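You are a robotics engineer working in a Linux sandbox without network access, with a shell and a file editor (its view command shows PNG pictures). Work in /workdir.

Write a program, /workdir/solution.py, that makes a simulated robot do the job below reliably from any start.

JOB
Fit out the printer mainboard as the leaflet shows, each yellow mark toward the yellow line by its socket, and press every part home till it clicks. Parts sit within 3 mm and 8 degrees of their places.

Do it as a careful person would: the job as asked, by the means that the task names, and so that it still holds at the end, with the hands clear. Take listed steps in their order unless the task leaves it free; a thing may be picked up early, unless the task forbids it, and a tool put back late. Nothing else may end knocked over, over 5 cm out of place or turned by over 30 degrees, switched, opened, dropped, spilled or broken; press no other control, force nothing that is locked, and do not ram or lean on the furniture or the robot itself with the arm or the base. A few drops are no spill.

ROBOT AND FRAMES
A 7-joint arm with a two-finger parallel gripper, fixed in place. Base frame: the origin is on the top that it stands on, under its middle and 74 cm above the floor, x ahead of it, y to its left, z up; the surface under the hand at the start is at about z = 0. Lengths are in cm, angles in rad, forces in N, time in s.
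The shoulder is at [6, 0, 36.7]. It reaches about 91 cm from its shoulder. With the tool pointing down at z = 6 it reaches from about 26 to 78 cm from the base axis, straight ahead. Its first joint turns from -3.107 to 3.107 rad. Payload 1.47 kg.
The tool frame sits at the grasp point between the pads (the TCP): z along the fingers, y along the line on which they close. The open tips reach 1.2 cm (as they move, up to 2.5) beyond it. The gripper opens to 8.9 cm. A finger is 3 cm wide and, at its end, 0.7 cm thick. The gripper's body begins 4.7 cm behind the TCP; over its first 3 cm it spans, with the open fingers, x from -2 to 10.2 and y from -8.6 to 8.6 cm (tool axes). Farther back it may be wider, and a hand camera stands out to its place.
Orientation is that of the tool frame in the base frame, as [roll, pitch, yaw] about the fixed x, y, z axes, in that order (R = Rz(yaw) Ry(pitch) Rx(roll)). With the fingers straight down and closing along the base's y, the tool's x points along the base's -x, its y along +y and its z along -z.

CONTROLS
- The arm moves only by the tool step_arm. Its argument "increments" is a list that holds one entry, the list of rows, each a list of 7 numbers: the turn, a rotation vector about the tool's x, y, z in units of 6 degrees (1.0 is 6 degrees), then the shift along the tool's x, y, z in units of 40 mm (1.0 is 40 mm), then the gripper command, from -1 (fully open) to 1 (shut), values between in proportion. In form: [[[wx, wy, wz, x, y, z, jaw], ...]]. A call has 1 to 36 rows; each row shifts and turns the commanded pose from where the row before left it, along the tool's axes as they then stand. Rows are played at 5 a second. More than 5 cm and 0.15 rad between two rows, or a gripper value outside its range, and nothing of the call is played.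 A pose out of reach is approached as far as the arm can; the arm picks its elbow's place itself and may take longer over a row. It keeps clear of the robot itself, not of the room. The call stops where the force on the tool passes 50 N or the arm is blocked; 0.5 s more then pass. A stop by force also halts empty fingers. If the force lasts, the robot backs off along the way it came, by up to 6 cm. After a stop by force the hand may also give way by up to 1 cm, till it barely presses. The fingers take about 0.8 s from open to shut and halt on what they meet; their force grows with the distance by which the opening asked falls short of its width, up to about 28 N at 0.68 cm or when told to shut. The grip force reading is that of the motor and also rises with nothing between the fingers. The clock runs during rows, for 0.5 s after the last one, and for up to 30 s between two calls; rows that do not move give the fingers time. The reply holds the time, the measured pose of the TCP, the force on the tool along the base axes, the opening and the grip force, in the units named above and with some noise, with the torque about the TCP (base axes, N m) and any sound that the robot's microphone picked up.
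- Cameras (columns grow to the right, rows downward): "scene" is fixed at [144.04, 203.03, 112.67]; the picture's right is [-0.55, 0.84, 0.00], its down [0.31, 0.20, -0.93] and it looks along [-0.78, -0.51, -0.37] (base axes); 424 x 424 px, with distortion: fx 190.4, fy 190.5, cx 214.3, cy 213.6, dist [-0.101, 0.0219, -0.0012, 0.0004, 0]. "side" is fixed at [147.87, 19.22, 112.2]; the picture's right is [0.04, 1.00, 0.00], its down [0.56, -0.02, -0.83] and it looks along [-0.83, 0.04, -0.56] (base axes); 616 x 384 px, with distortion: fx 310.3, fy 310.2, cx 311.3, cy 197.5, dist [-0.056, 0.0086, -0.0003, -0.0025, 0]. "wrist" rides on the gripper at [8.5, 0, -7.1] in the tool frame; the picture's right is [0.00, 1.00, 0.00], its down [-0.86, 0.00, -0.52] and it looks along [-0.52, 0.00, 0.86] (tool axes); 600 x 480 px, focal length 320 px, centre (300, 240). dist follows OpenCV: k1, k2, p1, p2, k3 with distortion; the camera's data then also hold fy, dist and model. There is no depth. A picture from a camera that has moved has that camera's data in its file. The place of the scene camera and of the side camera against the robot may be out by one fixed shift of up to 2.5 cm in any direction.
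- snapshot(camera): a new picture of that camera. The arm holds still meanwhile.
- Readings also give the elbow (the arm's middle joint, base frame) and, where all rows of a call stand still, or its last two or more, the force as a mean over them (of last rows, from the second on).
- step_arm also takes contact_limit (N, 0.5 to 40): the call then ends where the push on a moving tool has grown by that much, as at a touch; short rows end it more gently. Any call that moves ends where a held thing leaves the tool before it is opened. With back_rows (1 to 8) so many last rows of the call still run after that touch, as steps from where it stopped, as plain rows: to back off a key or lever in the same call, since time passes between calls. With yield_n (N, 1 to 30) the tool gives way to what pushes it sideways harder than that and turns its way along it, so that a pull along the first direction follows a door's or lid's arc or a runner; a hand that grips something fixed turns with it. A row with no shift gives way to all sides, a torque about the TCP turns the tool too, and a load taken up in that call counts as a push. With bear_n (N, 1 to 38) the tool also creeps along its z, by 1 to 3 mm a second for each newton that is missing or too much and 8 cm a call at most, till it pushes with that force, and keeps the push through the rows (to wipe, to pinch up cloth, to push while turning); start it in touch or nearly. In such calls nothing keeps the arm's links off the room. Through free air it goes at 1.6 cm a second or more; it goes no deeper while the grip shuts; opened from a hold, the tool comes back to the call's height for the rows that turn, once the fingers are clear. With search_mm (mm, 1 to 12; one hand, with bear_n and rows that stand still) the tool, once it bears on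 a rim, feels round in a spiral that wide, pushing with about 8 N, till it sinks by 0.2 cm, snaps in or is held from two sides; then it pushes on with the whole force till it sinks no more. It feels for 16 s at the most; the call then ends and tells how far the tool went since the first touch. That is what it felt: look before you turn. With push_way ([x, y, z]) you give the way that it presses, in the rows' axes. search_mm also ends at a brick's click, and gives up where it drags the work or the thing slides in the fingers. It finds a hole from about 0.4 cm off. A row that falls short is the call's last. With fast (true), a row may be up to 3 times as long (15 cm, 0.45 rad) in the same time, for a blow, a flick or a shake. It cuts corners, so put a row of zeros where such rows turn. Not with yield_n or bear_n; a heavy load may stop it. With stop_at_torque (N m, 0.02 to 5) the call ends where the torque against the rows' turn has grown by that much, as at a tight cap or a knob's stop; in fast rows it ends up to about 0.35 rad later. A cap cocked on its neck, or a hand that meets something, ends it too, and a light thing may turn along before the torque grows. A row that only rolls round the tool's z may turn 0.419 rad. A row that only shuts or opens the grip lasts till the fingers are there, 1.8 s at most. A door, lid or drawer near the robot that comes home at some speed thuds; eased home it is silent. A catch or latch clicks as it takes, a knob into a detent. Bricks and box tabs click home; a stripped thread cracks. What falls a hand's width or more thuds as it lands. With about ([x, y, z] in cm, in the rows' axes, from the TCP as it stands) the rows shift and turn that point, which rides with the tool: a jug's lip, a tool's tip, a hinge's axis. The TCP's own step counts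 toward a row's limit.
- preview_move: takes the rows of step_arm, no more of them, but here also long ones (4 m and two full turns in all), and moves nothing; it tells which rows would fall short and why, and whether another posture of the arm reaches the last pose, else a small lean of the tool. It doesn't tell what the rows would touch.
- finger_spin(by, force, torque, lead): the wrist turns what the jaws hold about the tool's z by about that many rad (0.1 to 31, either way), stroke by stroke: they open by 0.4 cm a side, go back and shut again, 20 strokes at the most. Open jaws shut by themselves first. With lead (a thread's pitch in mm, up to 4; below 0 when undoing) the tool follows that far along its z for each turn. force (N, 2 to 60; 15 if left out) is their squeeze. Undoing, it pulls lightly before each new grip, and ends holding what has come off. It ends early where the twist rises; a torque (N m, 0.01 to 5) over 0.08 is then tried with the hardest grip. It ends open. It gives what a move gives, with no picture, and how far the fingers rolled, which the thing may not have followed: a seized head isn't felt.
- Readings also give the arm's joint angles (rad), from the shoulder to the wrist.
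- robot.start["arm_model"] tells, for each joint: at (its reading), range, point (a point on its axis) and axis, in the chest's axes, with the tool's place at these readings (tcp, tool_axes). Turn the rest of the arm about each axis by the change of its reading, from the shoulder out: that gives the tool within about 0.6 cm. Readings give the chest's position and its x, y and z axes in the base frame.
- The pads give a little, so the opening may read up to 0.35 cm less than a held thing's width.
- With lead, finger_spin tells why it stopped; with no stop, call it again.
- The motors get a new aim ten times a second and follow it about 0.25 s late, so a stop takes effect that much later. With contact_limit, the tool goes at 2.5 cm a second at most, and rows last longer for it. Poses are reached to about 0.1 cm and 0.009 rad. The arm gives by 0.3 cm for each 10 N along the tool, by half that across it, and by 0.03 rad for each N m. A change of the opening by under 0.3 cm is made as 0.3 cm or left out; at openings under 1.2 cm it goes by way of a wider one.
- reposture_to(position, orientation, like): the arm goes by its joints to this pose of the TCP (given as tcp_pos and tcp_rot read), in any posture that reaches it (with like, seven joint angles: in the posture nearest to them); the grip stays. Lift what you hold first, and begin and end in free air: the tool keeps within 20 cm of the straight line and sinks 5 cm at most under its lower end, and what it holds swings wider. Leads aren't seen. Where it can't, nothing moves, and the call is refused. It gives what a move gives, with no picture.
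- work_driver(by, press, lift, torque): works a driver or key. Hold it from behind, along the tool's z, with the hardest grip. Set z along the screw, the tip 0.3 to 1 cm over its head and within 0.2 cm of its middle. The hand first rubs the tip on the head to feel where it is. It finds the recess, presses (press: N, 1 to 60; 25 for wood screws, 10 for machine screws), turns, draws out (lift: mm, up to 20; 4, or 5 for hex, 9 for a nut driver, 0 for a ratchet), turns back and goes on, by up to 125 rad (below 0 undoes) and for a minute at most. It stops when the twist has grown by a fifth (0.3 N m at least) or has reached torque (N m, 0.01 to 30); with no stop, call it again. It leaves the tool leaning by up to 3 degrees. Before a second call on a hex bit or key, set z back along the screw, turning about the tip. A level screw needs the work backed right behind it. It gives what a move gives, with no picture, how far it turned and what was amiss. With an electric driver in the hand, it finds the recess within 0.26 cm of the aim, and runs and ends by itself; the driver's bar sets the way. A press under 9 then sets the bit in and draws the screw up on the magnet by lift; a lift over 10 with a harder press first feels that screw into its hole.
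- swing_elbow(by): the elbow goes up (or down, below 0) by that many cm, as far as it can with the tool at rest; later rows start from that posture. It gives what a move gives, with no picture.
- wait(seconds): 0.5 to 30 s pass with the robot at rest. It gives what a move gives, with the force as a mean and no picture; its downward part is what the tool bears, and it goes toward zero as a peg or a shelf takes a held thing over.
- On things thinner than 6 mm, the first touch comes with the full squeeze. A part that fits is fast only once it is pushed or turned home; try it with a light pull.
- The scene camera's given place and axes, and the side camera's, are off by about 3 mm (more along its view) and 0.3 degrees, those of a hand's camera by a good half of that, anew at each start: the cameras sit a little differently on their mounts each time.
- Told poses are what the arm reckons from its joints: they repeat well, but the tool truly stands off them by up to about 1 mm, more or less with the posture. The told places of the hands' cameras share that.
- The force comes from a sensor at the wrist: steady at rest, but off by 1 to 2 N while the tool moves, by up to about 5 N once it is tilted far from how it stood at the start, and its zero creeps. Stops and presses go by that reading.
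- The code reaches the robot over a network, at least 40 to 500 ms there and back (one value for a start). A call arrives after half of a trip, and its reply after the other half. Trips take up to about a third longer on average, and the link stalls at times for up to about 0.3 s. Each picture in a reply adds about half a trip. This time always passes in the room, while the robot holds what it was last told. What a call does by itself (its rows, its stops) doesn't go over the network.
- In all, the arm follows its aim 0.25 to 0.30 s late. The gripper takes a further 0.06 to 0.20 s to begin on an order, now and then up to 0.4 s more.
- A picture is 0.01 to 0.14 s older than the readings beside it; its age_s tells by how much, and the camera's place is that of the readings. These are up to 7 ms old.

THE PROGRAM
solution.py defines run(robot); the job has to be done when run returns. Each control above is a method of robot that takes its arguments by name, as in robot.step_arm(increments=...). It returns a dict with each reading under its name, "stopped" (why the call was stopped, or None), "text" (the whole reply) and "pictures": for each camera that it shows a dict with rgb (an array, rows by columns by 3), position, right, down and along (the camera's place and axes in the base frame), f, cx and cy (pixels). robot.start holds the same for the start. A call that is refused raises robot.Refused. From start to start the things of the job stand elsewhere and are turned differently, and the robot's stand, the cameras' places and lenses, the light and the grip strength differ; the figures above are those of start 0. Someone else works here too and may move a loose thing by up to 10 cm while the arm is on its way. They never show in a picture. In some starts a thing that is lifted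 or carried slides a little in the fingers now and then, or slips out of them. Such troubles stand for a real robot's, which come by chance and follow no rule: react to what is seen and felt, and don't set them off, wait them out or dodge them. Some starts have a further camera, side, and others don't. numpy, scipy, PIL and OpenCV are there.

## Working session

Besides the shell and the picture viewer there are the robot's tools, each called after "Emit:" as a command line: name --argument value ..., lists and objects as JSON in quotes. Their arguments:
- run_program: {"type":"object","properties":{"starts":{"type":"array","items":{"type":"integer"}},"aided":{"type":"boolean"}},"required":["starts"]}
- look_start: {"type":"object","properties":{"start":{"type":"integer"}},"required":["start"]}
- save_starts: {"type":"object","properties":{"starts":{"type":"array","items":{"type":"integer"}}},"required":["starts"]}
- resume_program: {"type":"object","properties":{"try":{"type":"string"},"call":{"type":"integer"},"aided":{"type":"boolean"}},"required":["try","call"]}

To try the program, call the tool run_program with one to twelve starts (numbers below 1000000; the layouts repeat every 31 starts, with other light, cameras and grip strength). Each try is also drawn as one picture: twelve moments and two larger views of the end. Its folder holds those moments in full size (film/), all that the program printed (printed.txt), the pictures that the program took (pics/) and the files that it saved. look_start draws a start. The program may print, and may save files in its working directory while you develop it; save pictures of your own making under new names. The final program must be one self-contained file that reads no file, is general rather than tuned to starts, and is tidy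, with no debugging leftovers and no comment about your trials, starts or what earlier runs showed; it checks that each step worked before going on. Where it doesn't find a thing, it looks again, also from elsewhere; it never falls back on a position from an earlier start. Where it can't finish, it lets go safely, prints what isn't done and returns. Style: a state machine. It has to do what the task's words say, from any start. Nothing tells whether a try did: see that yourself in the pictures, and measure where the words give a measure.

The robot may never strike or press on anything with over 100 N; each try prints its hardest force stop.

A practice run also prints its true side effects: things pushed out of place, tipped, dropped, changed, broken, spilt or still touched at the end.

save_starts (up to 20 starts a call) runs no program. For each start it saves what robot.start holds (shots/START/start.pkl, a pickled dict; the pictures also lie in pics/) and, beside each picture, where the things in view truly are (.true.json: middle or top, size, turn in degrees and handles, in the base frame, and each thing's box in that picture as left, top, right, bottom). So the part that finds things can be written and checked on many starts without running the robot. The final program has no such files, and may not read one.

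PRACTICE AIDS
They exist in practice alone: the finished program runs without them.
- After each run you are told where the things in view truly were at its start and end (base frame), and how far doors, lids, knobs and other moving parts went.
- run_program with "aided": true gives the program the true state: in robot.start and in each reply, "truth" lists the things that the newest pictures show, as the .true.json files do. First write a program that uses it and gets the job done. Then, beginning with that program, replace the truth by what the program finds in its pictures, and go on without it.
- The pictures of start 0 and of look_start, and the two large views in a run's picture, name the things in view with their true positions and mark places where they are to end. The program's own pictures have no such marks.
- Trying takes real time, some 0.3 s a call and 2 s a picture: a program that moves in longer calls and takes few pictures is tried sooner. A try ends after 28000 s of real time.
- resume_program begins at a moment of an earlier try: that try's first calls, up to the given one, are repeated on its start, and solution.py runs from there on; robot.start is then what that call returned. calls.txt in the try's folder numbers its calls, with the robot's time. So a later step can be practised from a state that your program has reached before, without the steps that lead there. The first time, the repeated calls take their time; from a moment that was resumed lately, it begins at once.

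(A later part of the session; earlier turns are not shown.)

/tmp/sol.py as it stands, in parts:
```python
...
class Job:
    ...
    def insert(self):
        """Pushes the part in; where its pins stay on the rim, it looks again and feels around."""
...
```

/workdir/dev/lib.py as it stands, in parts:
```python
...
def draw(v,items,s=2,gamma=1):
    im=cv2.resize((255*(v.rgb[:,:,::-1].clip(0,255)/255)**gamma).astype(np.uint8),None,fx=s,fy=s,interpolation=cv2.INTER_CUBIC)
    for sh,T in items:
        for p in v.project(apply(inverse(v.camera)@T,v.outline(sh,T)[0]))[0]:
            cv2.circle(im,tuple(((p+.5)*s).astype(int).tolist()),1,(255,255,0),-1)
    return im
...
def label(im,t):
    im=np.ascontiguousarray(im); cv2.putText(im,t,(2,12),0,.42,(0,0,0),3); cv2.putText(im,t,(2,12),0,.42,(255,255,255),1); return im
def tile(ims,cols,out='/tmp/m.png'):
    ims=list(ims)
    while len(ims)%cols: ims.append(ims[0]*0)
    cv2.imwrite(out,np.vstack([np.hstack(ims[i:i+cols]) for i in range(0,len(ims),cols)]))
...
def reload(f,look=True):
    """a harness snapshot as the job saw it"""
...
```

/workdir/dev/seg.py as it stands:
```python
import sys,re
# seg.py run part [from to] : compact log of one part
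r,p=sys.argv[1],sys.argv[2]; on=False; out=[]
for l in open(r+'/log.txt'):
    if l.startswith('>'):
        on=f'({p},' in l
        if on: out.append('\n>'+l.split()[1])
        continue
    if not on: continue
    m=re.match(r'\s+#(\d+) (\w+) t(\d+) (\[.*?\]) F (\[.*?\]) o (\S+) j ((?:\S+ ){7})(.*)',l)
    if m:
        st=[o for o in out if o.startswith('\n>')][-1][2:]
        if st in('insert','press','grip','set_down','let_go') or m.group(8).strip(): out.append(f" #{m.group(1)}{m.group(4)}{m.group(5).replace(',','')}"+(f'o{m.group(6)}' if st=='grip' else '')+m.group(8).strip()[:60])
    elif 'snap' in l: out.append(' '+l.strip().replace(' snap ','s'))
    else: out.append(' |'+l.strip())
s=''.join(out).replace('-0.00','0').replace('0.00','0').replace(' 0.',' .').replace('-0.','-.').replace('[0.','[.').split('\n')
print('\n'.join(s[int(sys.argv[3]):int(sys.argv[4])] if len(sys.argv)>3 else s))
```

```bash
cd /workdir && cat src/c_vision.py; cat dev/h_log.py dev/lib.py
```

```text
# ---------------------------------------------------------------- seeing

def likeness_table(shade):
    """How like each paint (0 to 1) every colour of a 64 x 64 x 64 cube is, if shade may dim it."""
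    rgb = (grid(*[np.arange(64)] * 3) + 0.5) * 5 / 255
    hue, saturation, value = cv2.cvtColor(rgb[None].astype(np.float32), cv2.COLOR_RGB2HSV)[0].T
    table = []
    for own, play, pale, rich, dark, light in PAINTS.values():
        misfit = (((hue - own + 180) % 360 - 180) / (play + 0.5 / (saturation * value + 0.01))) ** 4
        misfit *= play < 180
        misfit += ((saturation - saturation.clip(pale, rich)) / (0.05 + 0.012 / value)) ** 2
        misfit += (np.log(value / value.clip(shade * dark, light)) / 0.15) ** 2
        table.append(np.exp(-misfit / 2))
    return np.array(table, np.float32)


IN_LIGHT, IN_SHADE = likeness_table(1), likeness_table(0.4)


def sample(image, pixels):
    x, y = np.moveaxis(pixels.astype(np.float32), -1, 0)
    return cv2.remap(image, x, y, cv2.INTER_LINEAR, borderMode=cv2.BORDER_REPLICATE)


def colour_code(rgb):
    return np.minimum(rgb // 5, 63).astype(np.int32) @ np.array([4096, 64, 1], np.int32)


def camera_pose(picture):
    axes = np.column_stack([picture[name] for name in ("right", "down", "along")])
    return pose(picture["position"], Rotation.from_matrix(axes).as_matrix())


class View:
    """A picture from the wrist camera. A scene is a list of shapes with their poses."""

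    def __init__(self, picture, tool, mount, opening):
        self.rgb = cv2.GaussianBlur(np.asarray(picture["rgb"], np.float32), (0, 0), 0.7)
        self.tool, self.camera, self.hand = tool, tool @ mount, (hand_shape(opening), tool)
        self.focal = picture["f"]
        self.centre = np.array([picture["cx"], picture["cy"]]) - 0.5
        self.size = np.array(self.rgb.shape[1::-1])

    def project(self, points):
        """Pixels and depths of points given in the camera's frame."""
        depth = np.maximum(points[..., 2], 0.1)
        return points[..., :2] / depth[..., None] * self.focal + self.centre, depth

    def rays(self, pixels):
        """In the camera's frame, each with a depth of one."""
        return np.insert((pixels - self.centre) / self.focal, 2, 1, axis=-1)

    def render(self, scene):
        """The depth and the paint that the scene, on its table, gives each pixel."""
        rays = self.rays(np.dstack(np.meshgrid(*map(np.arange, self.size)))).astype(np.float32)
        depth = self.camera[2, 3] / np.maximum(rays @ -self.camera[2, :3], 0.01)
        paint = np.full(depth.shape, PAINT["table"])
        for shape, T in scene:
            seen = inverse(self.camera) @ T
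            eye = inverse(seen)[:3, 3]
            pixels = self.project(apply(seen, shape.corners))[0].clip(-1, self.size).astype(int)
            for k, (low, high) in enumerate(zip(pixels.min(1).clip(0), pixels.max(1) + 1)):
                window = np.s_[low[1]:high[1], low[0]:high[0]]
                met = shape.meet(k, eye, np.moveaxis(rays[window] @ seen[:3, :3], -1, 0) + 1e-12)
                paint[window][met < depth[window]] = shape.paint[k]
                depth[window] = np.minimum(depth[window], met)
        return depth, paint

    def greying(self):
        """The gains for red, green and blue that make the table top a middle grey."""
        rgb = self.rgb[::4, ::4].reshape(-1, 3)
        gains = np.ones(3)
        for most in (0.3, 0.15, 0.1):
            grey = (np.ptp(rgb * gains, axis=1) < most * rgb.max(1)) & (rgb.min(1) > 70) & (rgb.max(1) < 252)
            if grey.any():
                gains = TABLE_RGB / np.median(rgb[grey], 0)
        return gains

    def balance(self, scene):
        """Takes exposure and soft shadows out, going by the wood and the board."""
        paint = self.render(scene + [self.hand])[1]
        red, blue = self.rgb[..., 0], self.rgb[..., 2]
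        wood, board = ((red > 1.2 * blue + 10) & (paint == PAINT[name]) for name in ("wood", "board"))
        due, seen = WOOD_RED * wood + BOARD_RED * board, red * (wood | board)
        overall = (due.mean() + 0.5) / (seen.mean() + 0.5)
        due, seen = (cv2.blur(cv2.blur(image.astype(np.float32), (81, 81)), (81, 81)) + 10
                     for image in (due, overall * seen))
        self.rgb *= overall * (due / seen).clip(0.75, 1.4)[..., None]

    def expect(self, scene, likeness=IN_LIGHT):
        """Notes how well the known scene accounts for each pixel."""
        self.scene, self.likeness = scene + [self.hand], likeness
        self.depth, paint = self.render(self.scene)
        self.code = colour_code(self.rgb)
        self.known = likeness[paint, self.code]

    def spots(self, paint, height, least, most, others=()):
        """The middles of unexplained patches of a paint, with areas between least and most.

        A patch may have the other paints in it too. It is taken to lie that high over what is behind it.
        """
        own, *mixed = (self.likeness[k][self.code] - self.known > 0.4 for k in (PAINT[paint], *others))
        patches = cv2.morphologyEx(np.any([own] + mixed, 0).astype(np.uint8), cv2.MORPH_OPEN, np.ones((3, 3)))
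        patches = cv2.morphologyEx(patches, cv2.MORPH_CLOSE, np.ones((5, 5)))
        labels, stats, middles = cv2.connectedComponentsWithStats(patches)[1:]
        owned, spots = np.bincount(labels.ravel(), own.ravel()), []
        for count, painted, (x, y) in zip(stats[1:, cv2.CC_STAT_AREA], owned[1:], middles[1:]):
            ray = self.camera[:3, :3] @ self.rays(np.array([x, y]))
            depth = self.depth[int(y), int(x)] + height / min(ray[2], -0.01)
            area = count * (depth / self.focal) ** 2
            if least < area < most and depth < 120 and painted > 0.1 * count:
                spots.append((area, self.camera[:3, 3] + depth * ray))
        return spots

    def evidence(self, shape, turns, places):
        """For many poses of a shape, the areas that it newly explains, that match, and that show."""
        points, paints, shown = shape.probes
        R, eye = self.camera[:3, :3], self.camera[:3, 3]
        bearing = np.einsum("ni,nij->nj", eye - places, turns)
        seen = (R.T @ turns).astype(np.float32) @ points.T + ((places - eye) @ R).astype(np.float32)[..., None]
        depth = np.maximum(seen[:, 2], 0.1)
        x, y = ((seen[:, i] / depth * self.focal + float(self.centre[i] + 0.5)).astype(np.int32) for i in (0, 1))
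        inside = (x >= 0) & (x < self.size[0]) & (y >= 0) & (y < self.size[1])
        pixel = (y * self.size[0] + x) * inside
        area = shown[(bearing @ Shape.BEARINGS.T).argmax(1)] * (inside & (depth < self.depth.take(pixel) + 0.25))
        like = self.likeness.take(paints * self.likeness.shape[1] + self.code.take(pixel))
        return (area * (like - self.known.take(pixel))).sum(1), (area * like).sum(1), area.sum(1)

    def outline(self, shape, T):
        """The shape's visible edges between two paints: points, directions, and the paints."""
        seen = inverse(self.camera) @ T
        points, tangents = shape.edges(inverse(seen)[:3, 3])
        at, own = self.project(apply(seen, points))
        inside = ((at > 4) & (at < self.size - 5)).all(1)
        points, tangents, at, own = points[inside], tangents[inside], at[inside], own[inside]
        across = unit(self.project(apply(seen, points + 0.01 * tangents))[0] - at)[:, ::-1] * SIDES
        rays = self.rays(np.vstack([at + step * across for step in (-0.1, 0.1, -1.8, 1.8)]))
        depth, paint = np.full(len(rays), np.inf), np.full(len(rays), PAINT["table"])
        for other, place in self.scene + [(shape, T)]:
            camera = inverse(place) @ self.camera
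            local, towards = rays @ camera[:3, :3].T, other.centre - camera[:3, 3]
            near = np.flatnonzero(towards @ towards - (unit(local) @ towards) ** 2 < other.radius ** 2)
            met, painted = other.cast(camera[:3, 3], local[near])
            first = met < depth[near]
            depth[near[first]], paint[near[first]] = met[first], painted[first]
        depth, paint = depth.reshape(4, -1), paint.reshape(4, -1)
        keep = (np.abs(depth[:2].min(0) - own) < 0.06) & (paint[0] != paint[1])
        keep &= ((paint[:2] == paint[2:]) & (paint[:2] != PAINT["mixed"])).all(0)
        return points[keep], tangents[keep], paint[:2, keep]

    def trace(self, outline, T, reach):
        """Seeks each point of an outline within reach pixels: where it is, its normal, its weight."""
        points, tangents, paint = outline
        seen = inverse(self.camera) @ T
        at = self.project(apply(seen, points))[0]
        along = unit(self.project(apply(seen, points + 0.01 * tangents))[0] - at)
        across = along[:, ::-1] * SIDES
        steps = np.arange(-reach - 2, reach + 2.1, 0.5)
        line = at[:, None] + steps[:, None] * across[:, None]
        colour = sum(sample(self.rgb, line + step * along[:, None]) for step in (-1, 0, 1)) / 3
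        before, after = self.likeness[paint[..., None], colour_code(colour)]
        slope = np.linalg.norm(colour[:, 4:-2] - colour[:, 2:-4], axis=2)
        left, peak, right = slope[:, :-2], slope[:, 1:-1], slope[:, 2:]
        suits = (0.2 + before[:, :-8]) * (0.2 + after[:, 8:]) * peak / (peak + 15)
        suits *= (peak >= left) & (peak > right) & (peak > 5)
        best = np.arange(len(at)), (suits * np.exp(-(steps[4:-4] / reach) ** 2)).argmax(1)
        bend = np.maximum(2 * peak[best] - left[best] - right[best], 1e-3)
        shift = steps[4:-4][best[1]] + (0.25 * (right[best] - left[best]) / bend).clip(-0.5, 0.5)
        return at + shift[:, None] * across, across, suits[best]


def solve(misses, weights, start, play, reach):
    """The values near start, and within about play of zero, at which the edges' misses are least."""
    now = misses(start)
    slopes = np.column_stack([(misses(start + 1e-5 * e) - now) / 1e-5 for e in np.eye(len(start))])
    step = np.zeros(len(start))
    for _ in range(6):
        trust = weights / (1 + ((now + slopes @ step) / max(0.5, reach / 5)) ** 2) / max(2, reach / 2) ** 2
        step = -np.linalg.solve(slopes.T * trust @ slopes + np.diag(play ** -2.0),
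                                slopes.T @ (trust * now) + start / play ** 2)
    return start + step, now + slopes @ step


def fit(shape, guess, views, play, reaches=(6, 4, 3, 2), mount_play=()):
    """Lays a shape's edges on those in the views.

    play is how far it may shift along and turn about its own axes. Returns its pose and the share
    of its edges that were found. With mount_play the views' cameras are corrected as well.
    """
    play = np.r_[play, mount_play]
    values, share = np.zeros(len(play)), 0.0
    cameras = {view: view.camera for view in views}

    def placed(v):
        return guess @ pose(v[:3], v[3:6])

    def camera(view, v):
        return cameras[view] @ pose(v[6:9], v[9:]) if mount_play else view.camera

    def misses(v):
        return np.concatenate([
            ((view.project(apply(inverse(camera(view, v)) @ placed(v), points))[0] - found) * across).sum(1)
            for view, points, found, across, _ in traces])

    for reach in reaches:
        outlines = [(view, view.outline(shape, placed(values))) for view in views]
        traces = [(view, outline[0], *view.trace(outline, placed(values), reach))
                  for view, outline in outlines if len(outline[0]) > 4]
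        if not traces:
            return guess, 0.0
        weights = np.concatenate([trace[-1] for trace in traces])
        values, left = solve(misses, weights, values, play, reach)
        share = np.mean((np.abs(left) < 1.2) & (weights > 0.1))
        for view in views:
            view.camera = camera(view, values)
    return placed(values), share


def search(shape, guesses, views, shift, turn, axes=np.eye(3), count=4):
    """The few poses near the guesses for which the colours speak most, the best first.

    shift and turn give the first scatter along and about the axes; it narrows round by round.
    """
    random = np.random.default_rng(0)
    turns, places = np.array([T[:3, :3] for T in guesses]), np.array([apply(T, shape.centre) for T in guesses])
    for scale, keep in zip(0.72 ** np.arange(9), (60, 40, 30, 20, 14, 10, 8, 6, count)):
        brood = int(np.clip(1500 / len(turns), 6, 60))
        noise = scale * random.normal(size=(len(turns), brood, 6))
        noise[:, 0] = 0
        noise = noise.reshape(-1, 6)
        turns = Rotation.from_rotvec(noise[:, 3:] * turn @ axes.T).as_matrix() @ turns.repeat(brood, 0)
        places = places.repeat(brood, 0) + noise[:, :3] * shift @ axes.T
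        gain = sum(view.evidence(shape, turns, places - turns @ shape.centre)[0] for view in views)
        best = gain.reshape(-1, brood).argmax(1) + np.arange(0, len(gain), brood)
        best = best[np.argsort(-gain[best])[:keep]]
        turns, places = turns[best], places[best]
    return [pose(place - R @ shape.centre, R) for R, place in zip(turns, places)]


@dataclass
class Sighting:
    place: np.ndarray
    edges: float            # share of the edges that were found
    colours: float          # share of the area whose colours match
    gain: float             # area that only this thing explains

    @property
    def sure(self):
        return self.edges > 0.6 and self.colours > 0.3 and self.gain > 0.2

    @property
    def merit(self):
        return self.gain * self.edges


def sight(shape, guess, views, play, reaches=(6, 4, 3, 2)):
    """Fits a shape to the views and tells how well it suits them."""
    T, edges = fit(shape, guess, views, play, reaches)
    gain, match, area = sum(np.ravel(view.evidence(shape, T[None, :3, :3], T[None, :3, 3])) for view in views)
    return Sighting(T, edges, match / max(area, 0.3), gain)


def merged(spots, apart=1.2):
    """The spots' points, the largest first, without those that lie beside a larger one."""
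    points = []
    for _, point in sorted(spots, key=lambda spot: -spot[0]):
        if all(np.linalg.norm(point - other) > apart for other in points):
            points.append(point)
    return points


def find_kit(view):
    """The likeliest pose of the kit in a view from high up, if there is one."""
    view.expect([])
    guesses = [level(x, y, 0, yaw) for x, y, _ in merged(view.spots("board", BOARD_TOP, 40, 600))[:4]
               for yaw in circle(16)]
    if not guesses:
        return None
    sightings = [sight(KIT, guess, [view], (1, 1, 0.2, 0.003, 0.003, 0.05))
                 for guess in search(KIT, guesses, [view], (2, 2, 0), (0, 0, 0.15))]
    return max(sightings, key=lambda sighting: sighting.merit)


def find_leaflet(kit, views):
    """The pose of the leaflet behind the kit, if it is seen."""
    guesses = [kit @ pose((x, 16, 0)) @ LEANING for x in range(-18, 19, 2)]
    guess = search(PICTURES, guesses, views, (1.2, 1.2, 0), (0, 0, 0.06))[0]
    seen = sight(PICTURES, guess, views, (0.3, 0.1, 0.2, 0.001, 0.01, 0.005))
    return seen.place if seen.colours > 0.6 and seen.gain > 60 else None


def find_packed(kind, views):
    """The poses of the parts of one kind that stand in their foam pads."""
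    packed = Shape(kind.shape.blocks + foam_shape(kind).blocks)
    spots = merged([spot for view in views for spot in view.spots(kind.paint, 1.8, 0.2, 22)])
    sightings, places = [], []
    for x, y, _ in spots[:12]:
        guesses = [level(x, y, FOAM_TOP, yaw) for yaw in circle(12)]
        sightings += [sight(packed, guess, views, (0.3, 0.3, 0.03, 0.003, 0.003, 0.1), (4, 2))
                      for guess in search(packed, guesses, views, (0.5, 0.5, 0), (0, 0, 0.2), count=2)]
    for sighting in sorted(sightings, key=lambda sighting: -sighting.merit):
        if sighting.sure and all(distance(sighting.place, place) > 2 for place in places):
            places.append(sighting.place)
    return places[:len(kind.sockets)]


LYING = [pose(turn=np.pi / 2 * np.array(axis)) for axis in ((0, 1, 0), (0, -1, 0), (1, 0, 0), (-1, 0, 0))]


def settled(shape, T):
    """The pose turned about the shape's centre till its steepest axis is upright, and that axis."""
    k = np.abs(T[2, :3]).argmax()
    turn = Rotation.align_vectors(UP * np.sign(T[2, k]), T[:3, k])[0].as_matrix()
    return pose(apply(T, shape.centre), turn @ T[:3, :3]) @ pose(-shape.centre), k


def find_loose(shape, point, views, terrain, likely=()):
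    """The likeliest pose of a shape that rests near a point, any way up; level poses are favoured."""
    faces = [np.eye(4), pose(turn=(np.pi, 0, 0))] + LYING
    turns = [level(0, 0, 0, yaw) @ face for yaw in circle(18) for face in faces]
    turns += [pose(turn=R) for R in Rotation.random(140, random_state=0).as_matrix()]
    for shift, turn in ((0.5, 0.15), (0.2, 0.25)):
        guesses = [pose(point) @ T @ pose(-shape.centre) for T in turns]
        found = search(shape, guesses, views, shift, turn, count=5)
        point = apply(found[0], shape.centre)
    # A blocky part looks much the same when it is turned over about its body.
    body = shape.middle[0]
    for flip in LYING[:2] + [pose(turn=np.pi * axis) for axis in np.eye(3)]:
        found += search(shape, [found[0] @ pose(body) @ flip @ pose(-body)], views, 0.15, 0.05, count=1)
    found += [T for T in likely if np.linalg.norm(apply(T, shape.centre) - point) < 0.8]

    def weighed(seen):
        """A pose in which the part hovers, or is sunk anywhere but in a likely place, counts less."""
        gap = terrain.clearance(apply(seen.place, shape.surface[0][::2] * 0.85 + shape.centre * 0.15))
        if len(views) > 1 and not -0.15 < gap < 0.45 and all(distance(seen.place, T) > 0.7 for T in likely):
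            seen.gain *= 0.8 if gap > -0.8 else 0
        return seen

    free = [weighed(sight(shape, guess, views, (0.3, 0.3, 0.3, 0.2, 0.2, 0.2))) for guess in found]
    flat = [weighed(sight(shape, T, views, np.r_[0.2, 0.2, 0.2, 0.002 + 0.1 * np.eye(3)[k]], (4, 3, 2)))
            for T, k in (settled(shape, seen.place) for seen in free if abs(seen.place[2, :3]).max() > 0.9)]
    free, flat = (max(sightings, key=lambda seen: seen.merit) for sightings in (free, flat or free))
    return flat if flat.merit > 0.92 * free.merit else free

# ======== dev harness
import pickle,time,traceback,sys,os
LOG=None; JOB=None; NS=[0]; LAST=[0]
def log(*a): print(*a,file=LOG,flush=True)
def f2(v): return '['+' '.join('%.2f'%x for x in np.ravel(v))+']'
class Spy:
    def __init__(s,r): s.r=r; s.start=r.start; s.Refused=r.Refused; s.last=r.start; s.n=0
    def __getattr__(s,name):
        def call(**kw):
            s.n+=1
            try: d=getattr(s.r,name)(**kw)
            except s.r.Refused as e: log('   REFUSED',name,e); raise
            if name=='snapshot':
                J=JOB; NS[0]+=1
                e=dict(pictures=d['pictures'],truth=d.get('truth'),state={k:v for k,v in s.last.items() if k not in('pictures','truth')},kit=J.kit,leaflet=J.leaflet,board=J.board,mount=J.mount,gains=J.gains,held=J.held,part=J.parts.index(J.part) if J.part else None,places=[p.place for p in J.parts],foams=[p.foams for p in J.parts],goal=J.move and (J.move.goal.place,J.move.goal.what),st=J.st)
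                pickle.dump(e,open(f's{NS[0]:03}_{J.st}.pkl','wb')); log(f'   #{s.n} snap',NS[0]); s.truth=d.get('truth')
            elif 'tcp_pos' in d:
                s.last=d; p=d['tcp_pos'] if JOB.kit is None else apply(inverse(JOB.kit),d['tcp_pos'])
                log(f'   #{s.n}',name[:4],'t%.0f'%d['clock'],f2(p),'F',d['contact_force'],'o',d['opening'],'j',' '.join('%.1f'%x for x in d['joint angles']),d['stopped'] or '',{k:v for k,v in d.items() if k not in s.start and not k.startswith(('joints allow','stops so','mean force'))} or '')
            return d
        return call
def _wrap():
    g=globals()
    names=list(Job.__dict__); names=names[names.index('seek_kit'):]
    for n in names:
        if n in('in_socket','lodged') or not callable(getattr(Job,n)) or n.startswith('_'): continue
        def w(self,*a,_f=getattr(Job,n),_n=n):
            self.st=_n; log('>',_n,self.part and (self.parts.index(self.part),self.part.kind.name),'cpu%.0f'%time.process_time())
            try: r=_f(self,*a)
            except (Blocked,Slipped,KitMoved) as e: log('!!',repr(e)); raise
            if _n=='calibrate': log('  mount',twist(self.mount).round(4),'gains',f2(self.gains))
            if _n=='locate' and r and self.robot.truth:
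                P=self.kit@self.part.place; c=apply(P,self.part.kind.shape.centre); t=min((t for t in self.robot.truth if 'centre' in t),key=lambda t:np.linalg.norm(t['centre']-c))
                log('  found tilt %.0f true %s err %.1f'%(np.degrees(tilt(P)),t.get('tilt'),np.linalg.norm(t['centre']-c)),t['name'])
            if _n=='survey': log('  leaflet',None if self.leaflet is None else f2((inverse(self.kit)@self.leaflet)[:3,3])); log('  wheel',self.parts[10].place is not None and f2(self.parts[10].place[:3,3])); log('  missing',[p.kind.name for p in self.parts if p.place is None])
            return r
        setattr(Job,n,w)
    def sg(shape,guess,views,*a,_f=sight):
        s=_f(shape,guess,views,*a); LAST[0]=s
        if sys._getframe(1).f_code.co_qualname.startswith('Job'): log('  sight e%.2f c%.2f g%.1f'%(s.edges,s.colours,s.gain),'d',f2(twist(inverse(guess)@s.place)),'at',f2(twist(inverse(JOB.kit)@s.place)))
        return s
    g['sight']=sg
    def fl(shape,point,views,*a,_f=find_loose):
        s=_f(shape,point,views,*a); log('  loose n%d e%.2f c%.2f g%.1f'%(len(views),s.edges,s.colours,s.gain),f2(apply(inverse(JOB.kit)@s.place,shape.centre)),'z',f2((inverse(JOB.kit)@s.place)[:3,2]),'x',f2((inverse(JOB.kit)@s.place)[:3,0])); return s
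    g['find_loose']=fl
    def lk(self,_f=Job.look):
        k=self.kit; b=k@self.board; v=_f(self); log('   kit d',f2((twist(inverse(k)@self.kit)*[1,1,1,57,57,57])[[0,1,5]]),'b',f2((twist(inverse(b)@self.kit@self.board)*[1,1,1,57,57,57])[[0,1,2,5]]))
        if self.arm.held_width and self.robot.truth:
            c=apply(v.tool@self.held,self.part.kind.shape.centre); t=min((t for t in self.robot.truth if 'centre' in t),key=lambda t:np.linalg.norm(t['centre']-c))
            log('  true',f2(v.tool[:3,:3].T@(t['centre']-c)),'tilt',t.get('tilt'))
        return v
    Job.look=lk
    def nm(self,part,_f=Planner.next_move):
        m=_f(self,part)
        if m:
            a,b=part.place@m.spin@m.grasp,m.goal.place@m.grasp
            log('  plan',m.goal.what+'ROUGH'*m.rough,f2(m.goal.place[:3,3]),'close',m.grasp[:3,1].round().astype(int),'tip',f2(apply(m.grasp,(0,0,fingertip(m.width)))),'lean %.0f %.0f w %.2f'%(*np.degrees(np.arcsin([a[2,0],b[2,0]])),m.width),f2(m.gaps),'fall %.2f cost %.2f'%(m.fall,m.cost))
        else: log('!! no plan')
        return m
    Planner.next_move=nm
    def ps(self,target,*a,_f=Job.push,**k):
        r=_f(self,target,*a,**k); log('  push',('' if r else 'RIM')+'%.2f'%(self.arm.tool-target)[2,3],'click',self.arm.clicked,'F',f2(self.arm.force),'off',f2((inverse(target)@self.arm.tool)[:3,3])); return r
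    Job.push=ps
    def sh(self,view,_f=Job.sight_held):
        o=self.held; h=view.tool@o; _f(self,view); log('  held','%.2f'%(LAST[0].place-h)[2,3],'e%.1f'%LAST[0].edges,'' if o is self.held else 'SLID')
    Job.sight_held=sh
def hook(job): pass
def run(robot):
    global LOG,JOB
    LOG=open('log.txt','w'); _wrap(); JOB=Job(Spy(robot)); hook(JOB)
    try: JOB.run()
    except Exception: log(traceback.format_exc()); print(traceback.format_exc()[-400:])
import sys,pickle,time,glob,os
_src=''.join(open(f).read() for f in sorted(glob.glob('/workdir/src/[a-y]_*.py')))
open('/tmp/sol.py','w').write(_src); sys.path.insert(0,'/tmp')
from sol import *
import sol
np.set_printoptions(suppress=True,precision=3,linewidth=200)
NAMES={'plug-in relay':0,'stepper driver':1,'teal radio module':2,'purple processor module':3,'blue fuse':4,'red fuse':5,'menu wheel':6,'screen module':7,'green terminal plug':8}
def tool(s): return pose(s['tcp_pos'],Rotation.from_euler('xyz',s['tcp_rot']).as_matrix())
def load(f,mount=None):
    d=pickle.load(open(f,'rb')); s=d.get('state',d)
    T=tool(s); pic=d['pictures']['wrist']; r=[x for x in OLD if x in f]
    if r:
        dd,e=OLD[r[0]]; C=camera_pose(pic); T=pose(C[:3,3]-dd,pose(turn=-np.radians(e))[:3,:3]@C[:3,:3])@inverse(NOM); mount=NOM@mount
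    v=View(pic,T,NOM if mount is None else mount,s['opening']); v.d=d; v.s=s; v.name=f; return v
_a=0.5431
NOM=pose((8.51,0,-7.05),np.array([[0,1,0],[-np.cos(_a),0,-np.sin(_a)],[-np.sin(_a),0,np.cos(_a)]]).T)
OLD={'010_start31':([-0.056,-0.028,-0.02],[-0.061,0.156,0.069]),'010_start36':([-0.089,0.029,-0.023],[0.042,0.071,-0.086]),'010_start59':([0.055,-0.053,-0.006],[0.102,0.012,-0.015])}
RGB=np.array([cv2.cvtColor(np.float32([[[h,(a+b)/2*(p<180),min(1,(c+d)/2)]]]),cv2.COLOR_HSV2RGB)[0,0]*255 for h,p,a,b,c,d in PAINTS.values()])
def draw(v,items,s=2,gamma=1):
    im=cv2.resize((255*(v.rgb[:,:,::-1].clip(0,255)/255)**gamma).astype(np.uint8),None,fx=s,fy=s,interpolation=cv2.INTER_CUBIC)
    for sh,T in items:
        for p in v.project(apply(inverse(v.camera)@T,v.outline(sh,T)[0]))[0]:
            cv2.circle(im,tuple(((p+.5)*s).astype(int).tolist()),1,(255,255,0),-1)
    return im
def crop(v,sh,T,n=200,items=None):
    c,d=v.project(apply(inverse(v.camera)@T,sh.centre)); r=(sh.radius+.5)*v.focal/d; s=n/2/r
    M=np.array([[s,0,n/2-s*c[0]],[0,s,n/2-s*c[1]]])
    im=cv2.warpAffine(v.rgb[:,:,::-1].clip(0,255).astype(np.uint8),M,(n,n),flags=cv2.INTER_CUBIC)
    for sh,T in items or [(sh,T)]:
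        for p in v.project(apply(inverse(v.camera)@T,v.outline(sh,T)[0]))[0]:
            cv2.circle(im,tuple((M@np.r_[p,1]).round().astype(int).tolist()),1,(255,255,0),-1)
    return im
def label(im,t):
    im=np.ascontiguousarray(im); cv2.putText(im,t,(2,12),0,.42,(0,0,0),3); cv2.putText(im,t,(2,12),0,.42,(255,255,255),1); return im
def tile(ims,cols,out='/tmp/m.png'):
    ims=list(ims)
    while len(ims)%cols: ims.append(ims[0]*0)
    cv2.imwrite(out,np.vstack([np.hstack(ims[i:i+cols]) for i in range(0,len(ims),cols)]))
RESTS=[(0,-21.8,8.5,0),(1,16,8.5,0),(1,21.8,8.5,0),(1,27.6,8.5,90),(1,21.8,1.5,-90),(1,27.6,1.5,0),(2,16,1.5,0),(3,-16,5.5,90),(4,-21.8,1.5,90),(5,-21.8,-5.5,0),(7,19,-5.5,0),(8,-27.6,8.5,0),(8,-27.6,1.5,90),(8,-27.6,-5.5,0)]
def true_kit(start):
    import json
    for f in glob.glob(f'/workdir/shots/{start%31}/pics/*.true.json'):
        d=json.load(open(f)); d=d if isinstance(d,list) else d.get('things',d)
        for t in d:
            if t['name']=='screen module': return level(*t['centre'][:2],0,np.radians(t['yaw']))@pose((-19,5.5,0))
            if t['name']=='plug-in relay': return level(*t['centre'][:2],0,np.radians(t['yaw']))@pose((21.8,-8.5,0))
if os.path.exists('/tmp/m.png'): os.remove('/tmp/m.png')
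def reload(f,look=True):
    """a harness snapshot as the job saw it"""
    d=pickle.load(open(f,'rb')); v=load(f,d['mount']); v.rgb*=d['gains']
    kinds=[k for k in KINDS for _ in k.sockets]; v.kind=kinds[d['part']] if d['part'] is not None else None
    def things(B): return [(foam_shape(k),B@F[0]) for k,F in zip(kinds,d['foams']) if F]+[(k.shape,B@P) for i,(k,P) in enumerate(zip(kinds,d['places'])) if P is not None and i!=d['part']]
    B=d['kit']; M=B@d.get('board',np.eye(4)); rest=[(TRAY,B)]+things(B)+([(LEAFLET,d['leaflet'])] if d.get('leaflet') is not None else []); v.balance(rest+[(MAINBOARD,M)]); v.expect(rest)
    if look and len(v.outline(MAINBOARD,M)[0])>25: M,v.edges=fit(MAINBOARD,level(*M[:2,3],0,heading(M)),[v],(0.2,0.2,0.04,0.001,0.001,0.01),(14,8,4,2))
    v.expect(rest+[(MAINBOARD,M)]); v.kit=B; v.board=M; return v
```

```bash
cd /workdir && python3 dev/seg.py runs/017_start13 10 2>&1 | cut -c1-230 | head -60; grep -n "leaflet\|wheel\b" runs/017_start13/log.txt | head -4;  python3 dev/seg.py runs/017_start20 10 2>&1 | cut -c1-200 | head -60
```

```text
>locate |!! Blocked('no clear way')
>after_block
>locate |!! Blocked('no clear way')
>after_block
>locate |!! Blocked('no clear way')
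>after_block
>locate |!! Blocked('no clear way')
>after_block
>locate |!! Blocked('no clear way')
>after_block
>locate |!! Blocked('no clear way')
>after_block
>locate |!! Blocked('no clear way')
>after_block
>locate |!! Blocked('no clear way')
>after_block
>locate |!! Blocked('no clear way')
>after_block
>locate |!! Blocked('no clear way')
>after_block
>locate |!! Blocked('no clear way')
>after_block
>locate |!! Blocked('no clear way')
>after_block
>locate |!! Blocked('no clear way')
>after_block
>locate |!! Blocked('no clear way')
>after_block
>locate |!! Blocked('no clear way')
>after_block
>locate |!! Blocked('no clear way')
>after_block
>locate |!! Blocked('no clear way')
>after_block
>locate |!! Blocked('no clear way')
>after_block
>locate |!! Blocked('no clear way')
>after_block
>locate |!! Blocked('no clear way')
>after_block
>locate |!! Blocked('no clear way')
>after_block
>locate |!! Blocked('no clear way')
>after_block
>locate |!! Blocked('no clear way')
>after_block
>locate |!! Blocked('no clear way')
>after_block
>locate |!! Blocked('no clear way')
>after_block
>locate |!! Blocked('no clear way')
>finish
53:  leaflet [-5.62 16.60 0.24]
54:  wheel [28.56 -1.91 1.34]
465:> locate (10, 'menu wheel') cpu55
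467:> after_block (10, 'menu wheel') cpu55

>locate #286s32 |kit d [-.01 .03 .05] b [.05 .04 -.01 .14] |loose n1 e1.00 c0.92 g0.9 [15.09 -12.83 .95] z [-.05 0 1.00] x [.98 -.21 .05] |loose n1 e0.76 c0.97 g1.8 [34.61 -16.25 -.41] z [-.92 .13 -.3
>judge
>approach |!! no plan
>locate #289s33 |kit d [-.03 .08 .09] b [0 0 0 0] #292s34 |kit d [.03 .08 .05] b [0 0 0 0] |loose n1 e1.00 c0.96 g0.5 [15.15 -13.00 1.02] z [0 -.02 1.00] x [.82 -.57 -.01] #296s35 |kit d [-.05 .07 -.2
>judge
>approach |plan socket [7.75 -4.43 3.20] close [ 0 -1  0] tip [0 0 .24] lean 0 -0 w 1.80 [1.00 1.00] fall 0 cost 1.06 #311s38 |kit d [.03 0 -.05] b [.11 -.05 0 -.13] |sight e1.00 c0.92 g1.1 d [.02 -.0
>grip #312[15.11 -12.93 5.28][.4 .9 -.2]o2.81 #313[15.15 -12.94 3.19][.5 .4 -.1]o2.81 #314[15.15 -12.95 2.75][.6 .4 -.2]o2.81 #315[15.17 -12.96 2.75][.8 .3 .0]o1.81
>carry
>align #319s39 |kit d [.06 -.06 .01] b [-.06 -.01 0 -.05] |true [.11 -.02 -.06] tilt 1 |sight e1.00 c0.72 g1.6 d [0 0 -.12 0 0 0] at [7.77 -4.41 6.08 0 0 0] |held -.02 e1.0
>insert #320[7.76 -4.40 7.71][.5 .8 -.1] #321[7.70 -4.44 7.20][.5 .4 .0] #322[7.70 -4.43 6.91][.7 .5 -.3] #323[7.69 -4.44 6.69][.7 .6 -.3] #324[7.71 -4.46 6.49][.7 .6 -.2] #325[7.70 -4.44 6.29][.9 .7 
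>let_go #334[7.75 -4.49 5.64][.9 .4 .1] #335[7.75 -4.48 5.65][.9 .4 .0] #336[7.77 -4.45 13.00][.6 .4 -.3]
>check #338s40 |kit d [-.01 -.03 .09] b [.06 .02 0 .07] |sight e0.83 c0.66 g1.1 d [-.01 -.01 .06 0 0 0] at [7.78 -4.41 3.28 0 0 0] |sight e0.78 c0.65 g1.1 d [.01 -.01 -.06 0 0 0] at [7.79 -4.41 3.45 0
>judge
>press #339[7.82 -4.39 12.98][.4 -.2 -.2] #340[7.83 -4.36 10.20][.7 .4 -.2] #341[7.83 -4.37 10.22][.6 .6 .1] #342[7.77 -4.38 8.90][.6 .5 -.1] #343[7.76 -4.42 8.37][.3 .6 .0] #344[7.76 -4.37 8.13][.8 .
>check
>next_part
```

```bash
cd /workdir && grep -n "loose\|found\|wheel \|leaflet" runs/017_start20/log.txt | cut -c1-200; ls runs/017_start20/*.pkl | sed -n 30,36p; ls runs/017_start13/*.pkl | tail -2; grep -n "^   #" runs/017_start13/log.txt | tail -3 | cut -c1-200
cat > /tmp/a.py <<'E'
import sys; sys.path.insert(0,'/workdir/dev')
from lib import *
ims=[]
for f in ['runs/017_start20/s032_locate.pkl','runs/017_start20/s033_locate.pkl','runs/017_start13/s009_survey.pkl','runs/017_start13/s010_survey.pkl']:
    v=reload(f); ims.append(label(draw(v,[],1),f))
tile(ims,2)
E
OMP_NUM_THREADS=1 python3 /tmp/a.py
```

```text
45:  loose n6 e0.00 c0.68 g0.0 [9.79 4.73 1.25] z [-0.98 -0.01 0.18] x [-0.18 -0.03 -0.98]
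46:  loose n6 e0.00 c0.20 g0.0 [15.97 1.40 1.42] z [-0.07 -0.05 1.00] x [-1.00 0.02 -0.07]
47:  loose n6 e0.96 c0.84 g3.7 [15.04 -12.75 0.94] z [0.00 0.00 1.00] x [-0.50 0.86 0.00]
48:  loose n6 e0.00 c0.61 g0.0 [-10.08 -0.23 1.33] z [1.00 0.04 0.08] x [0.05 0.52 -0.85]
49:  loose n6 e0.33 c0.95 g0.0 [31.07 -6.83 -0.21] z [0.50 -0.64 -0.58] x [0.43 -0.39 0.81]
50:  leaflet [1.21 16.61 0.20]
51:  wheel [15.04 -12.75 0.18]
468:  loose n1 e1.00 c0.92 g0.9 [15.09 -12.83 0.95] z [-0.05 0.00 1.00] x [0.98 -0.21 0.05]
469:  loose n1 e0.76 c0.97 g1.8 [34.61 -16.25 -0.41] z [-0.92 0.13 -0.36] x [-0.09 0.84 0.54]
470:  loose n1 e0.75 c0.97 g1.8 [34.59 -16.10 -0.39] z [-0.89 0.29 -0.37] x [0.01 -0.77 -0.64]
471:  found tilt 111 true 0 err 19.1 screen module
484:  loose n1 e1.00 c0.96 g0.5 [15.15 -13.00 1.02] z [0.00 -0.02 1.00] x [0.82 -0.57 -0.01]
502:  loose n3 e1.00 c0.90 g5.1 [15.15 -12.97 0.74] z [-0.00 -0.00 1.00] x [0.28 -0.96 -0.00]
503:  found tilt 0 true 0 err 0.1 menu wheel
runs/017_start20/s030_approach.pkl
runs/017_start20/s031_align.pkl
runs/017_start20/s032_locate.pkl
runs/017_start20/s033_locate.pkl
runs/017_start20/s034_locate.pkl
runs/017_start20/s035_locate.pkl
runs/017_start20/s036_locate.pkl
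runs/017_start13/s030_approach.pkl
runs/017_start13/s031_align.pkl
461:   #281 step t458 [-5.76 0.07 6.10] F [0.0, 0.0, 0.0] o 1.6 j -0.4 0.5 -0.0 2.3 0.1 0.3 1.1  
462:   #282 step t460 [-5.72 0.07 13.02] F [0.3, 0.0, -0.4] o 1.6 j -0.4 0.3 -0.1 2.3 0.0 0.5 1.1  
543:   #283 step t462 [-5.74 0.09 22.05] F [0.2, -0.4, -0.3] o 7.03 j -0.4 0.1 -0.1 2.3 0.0 0.8 1.1  
```

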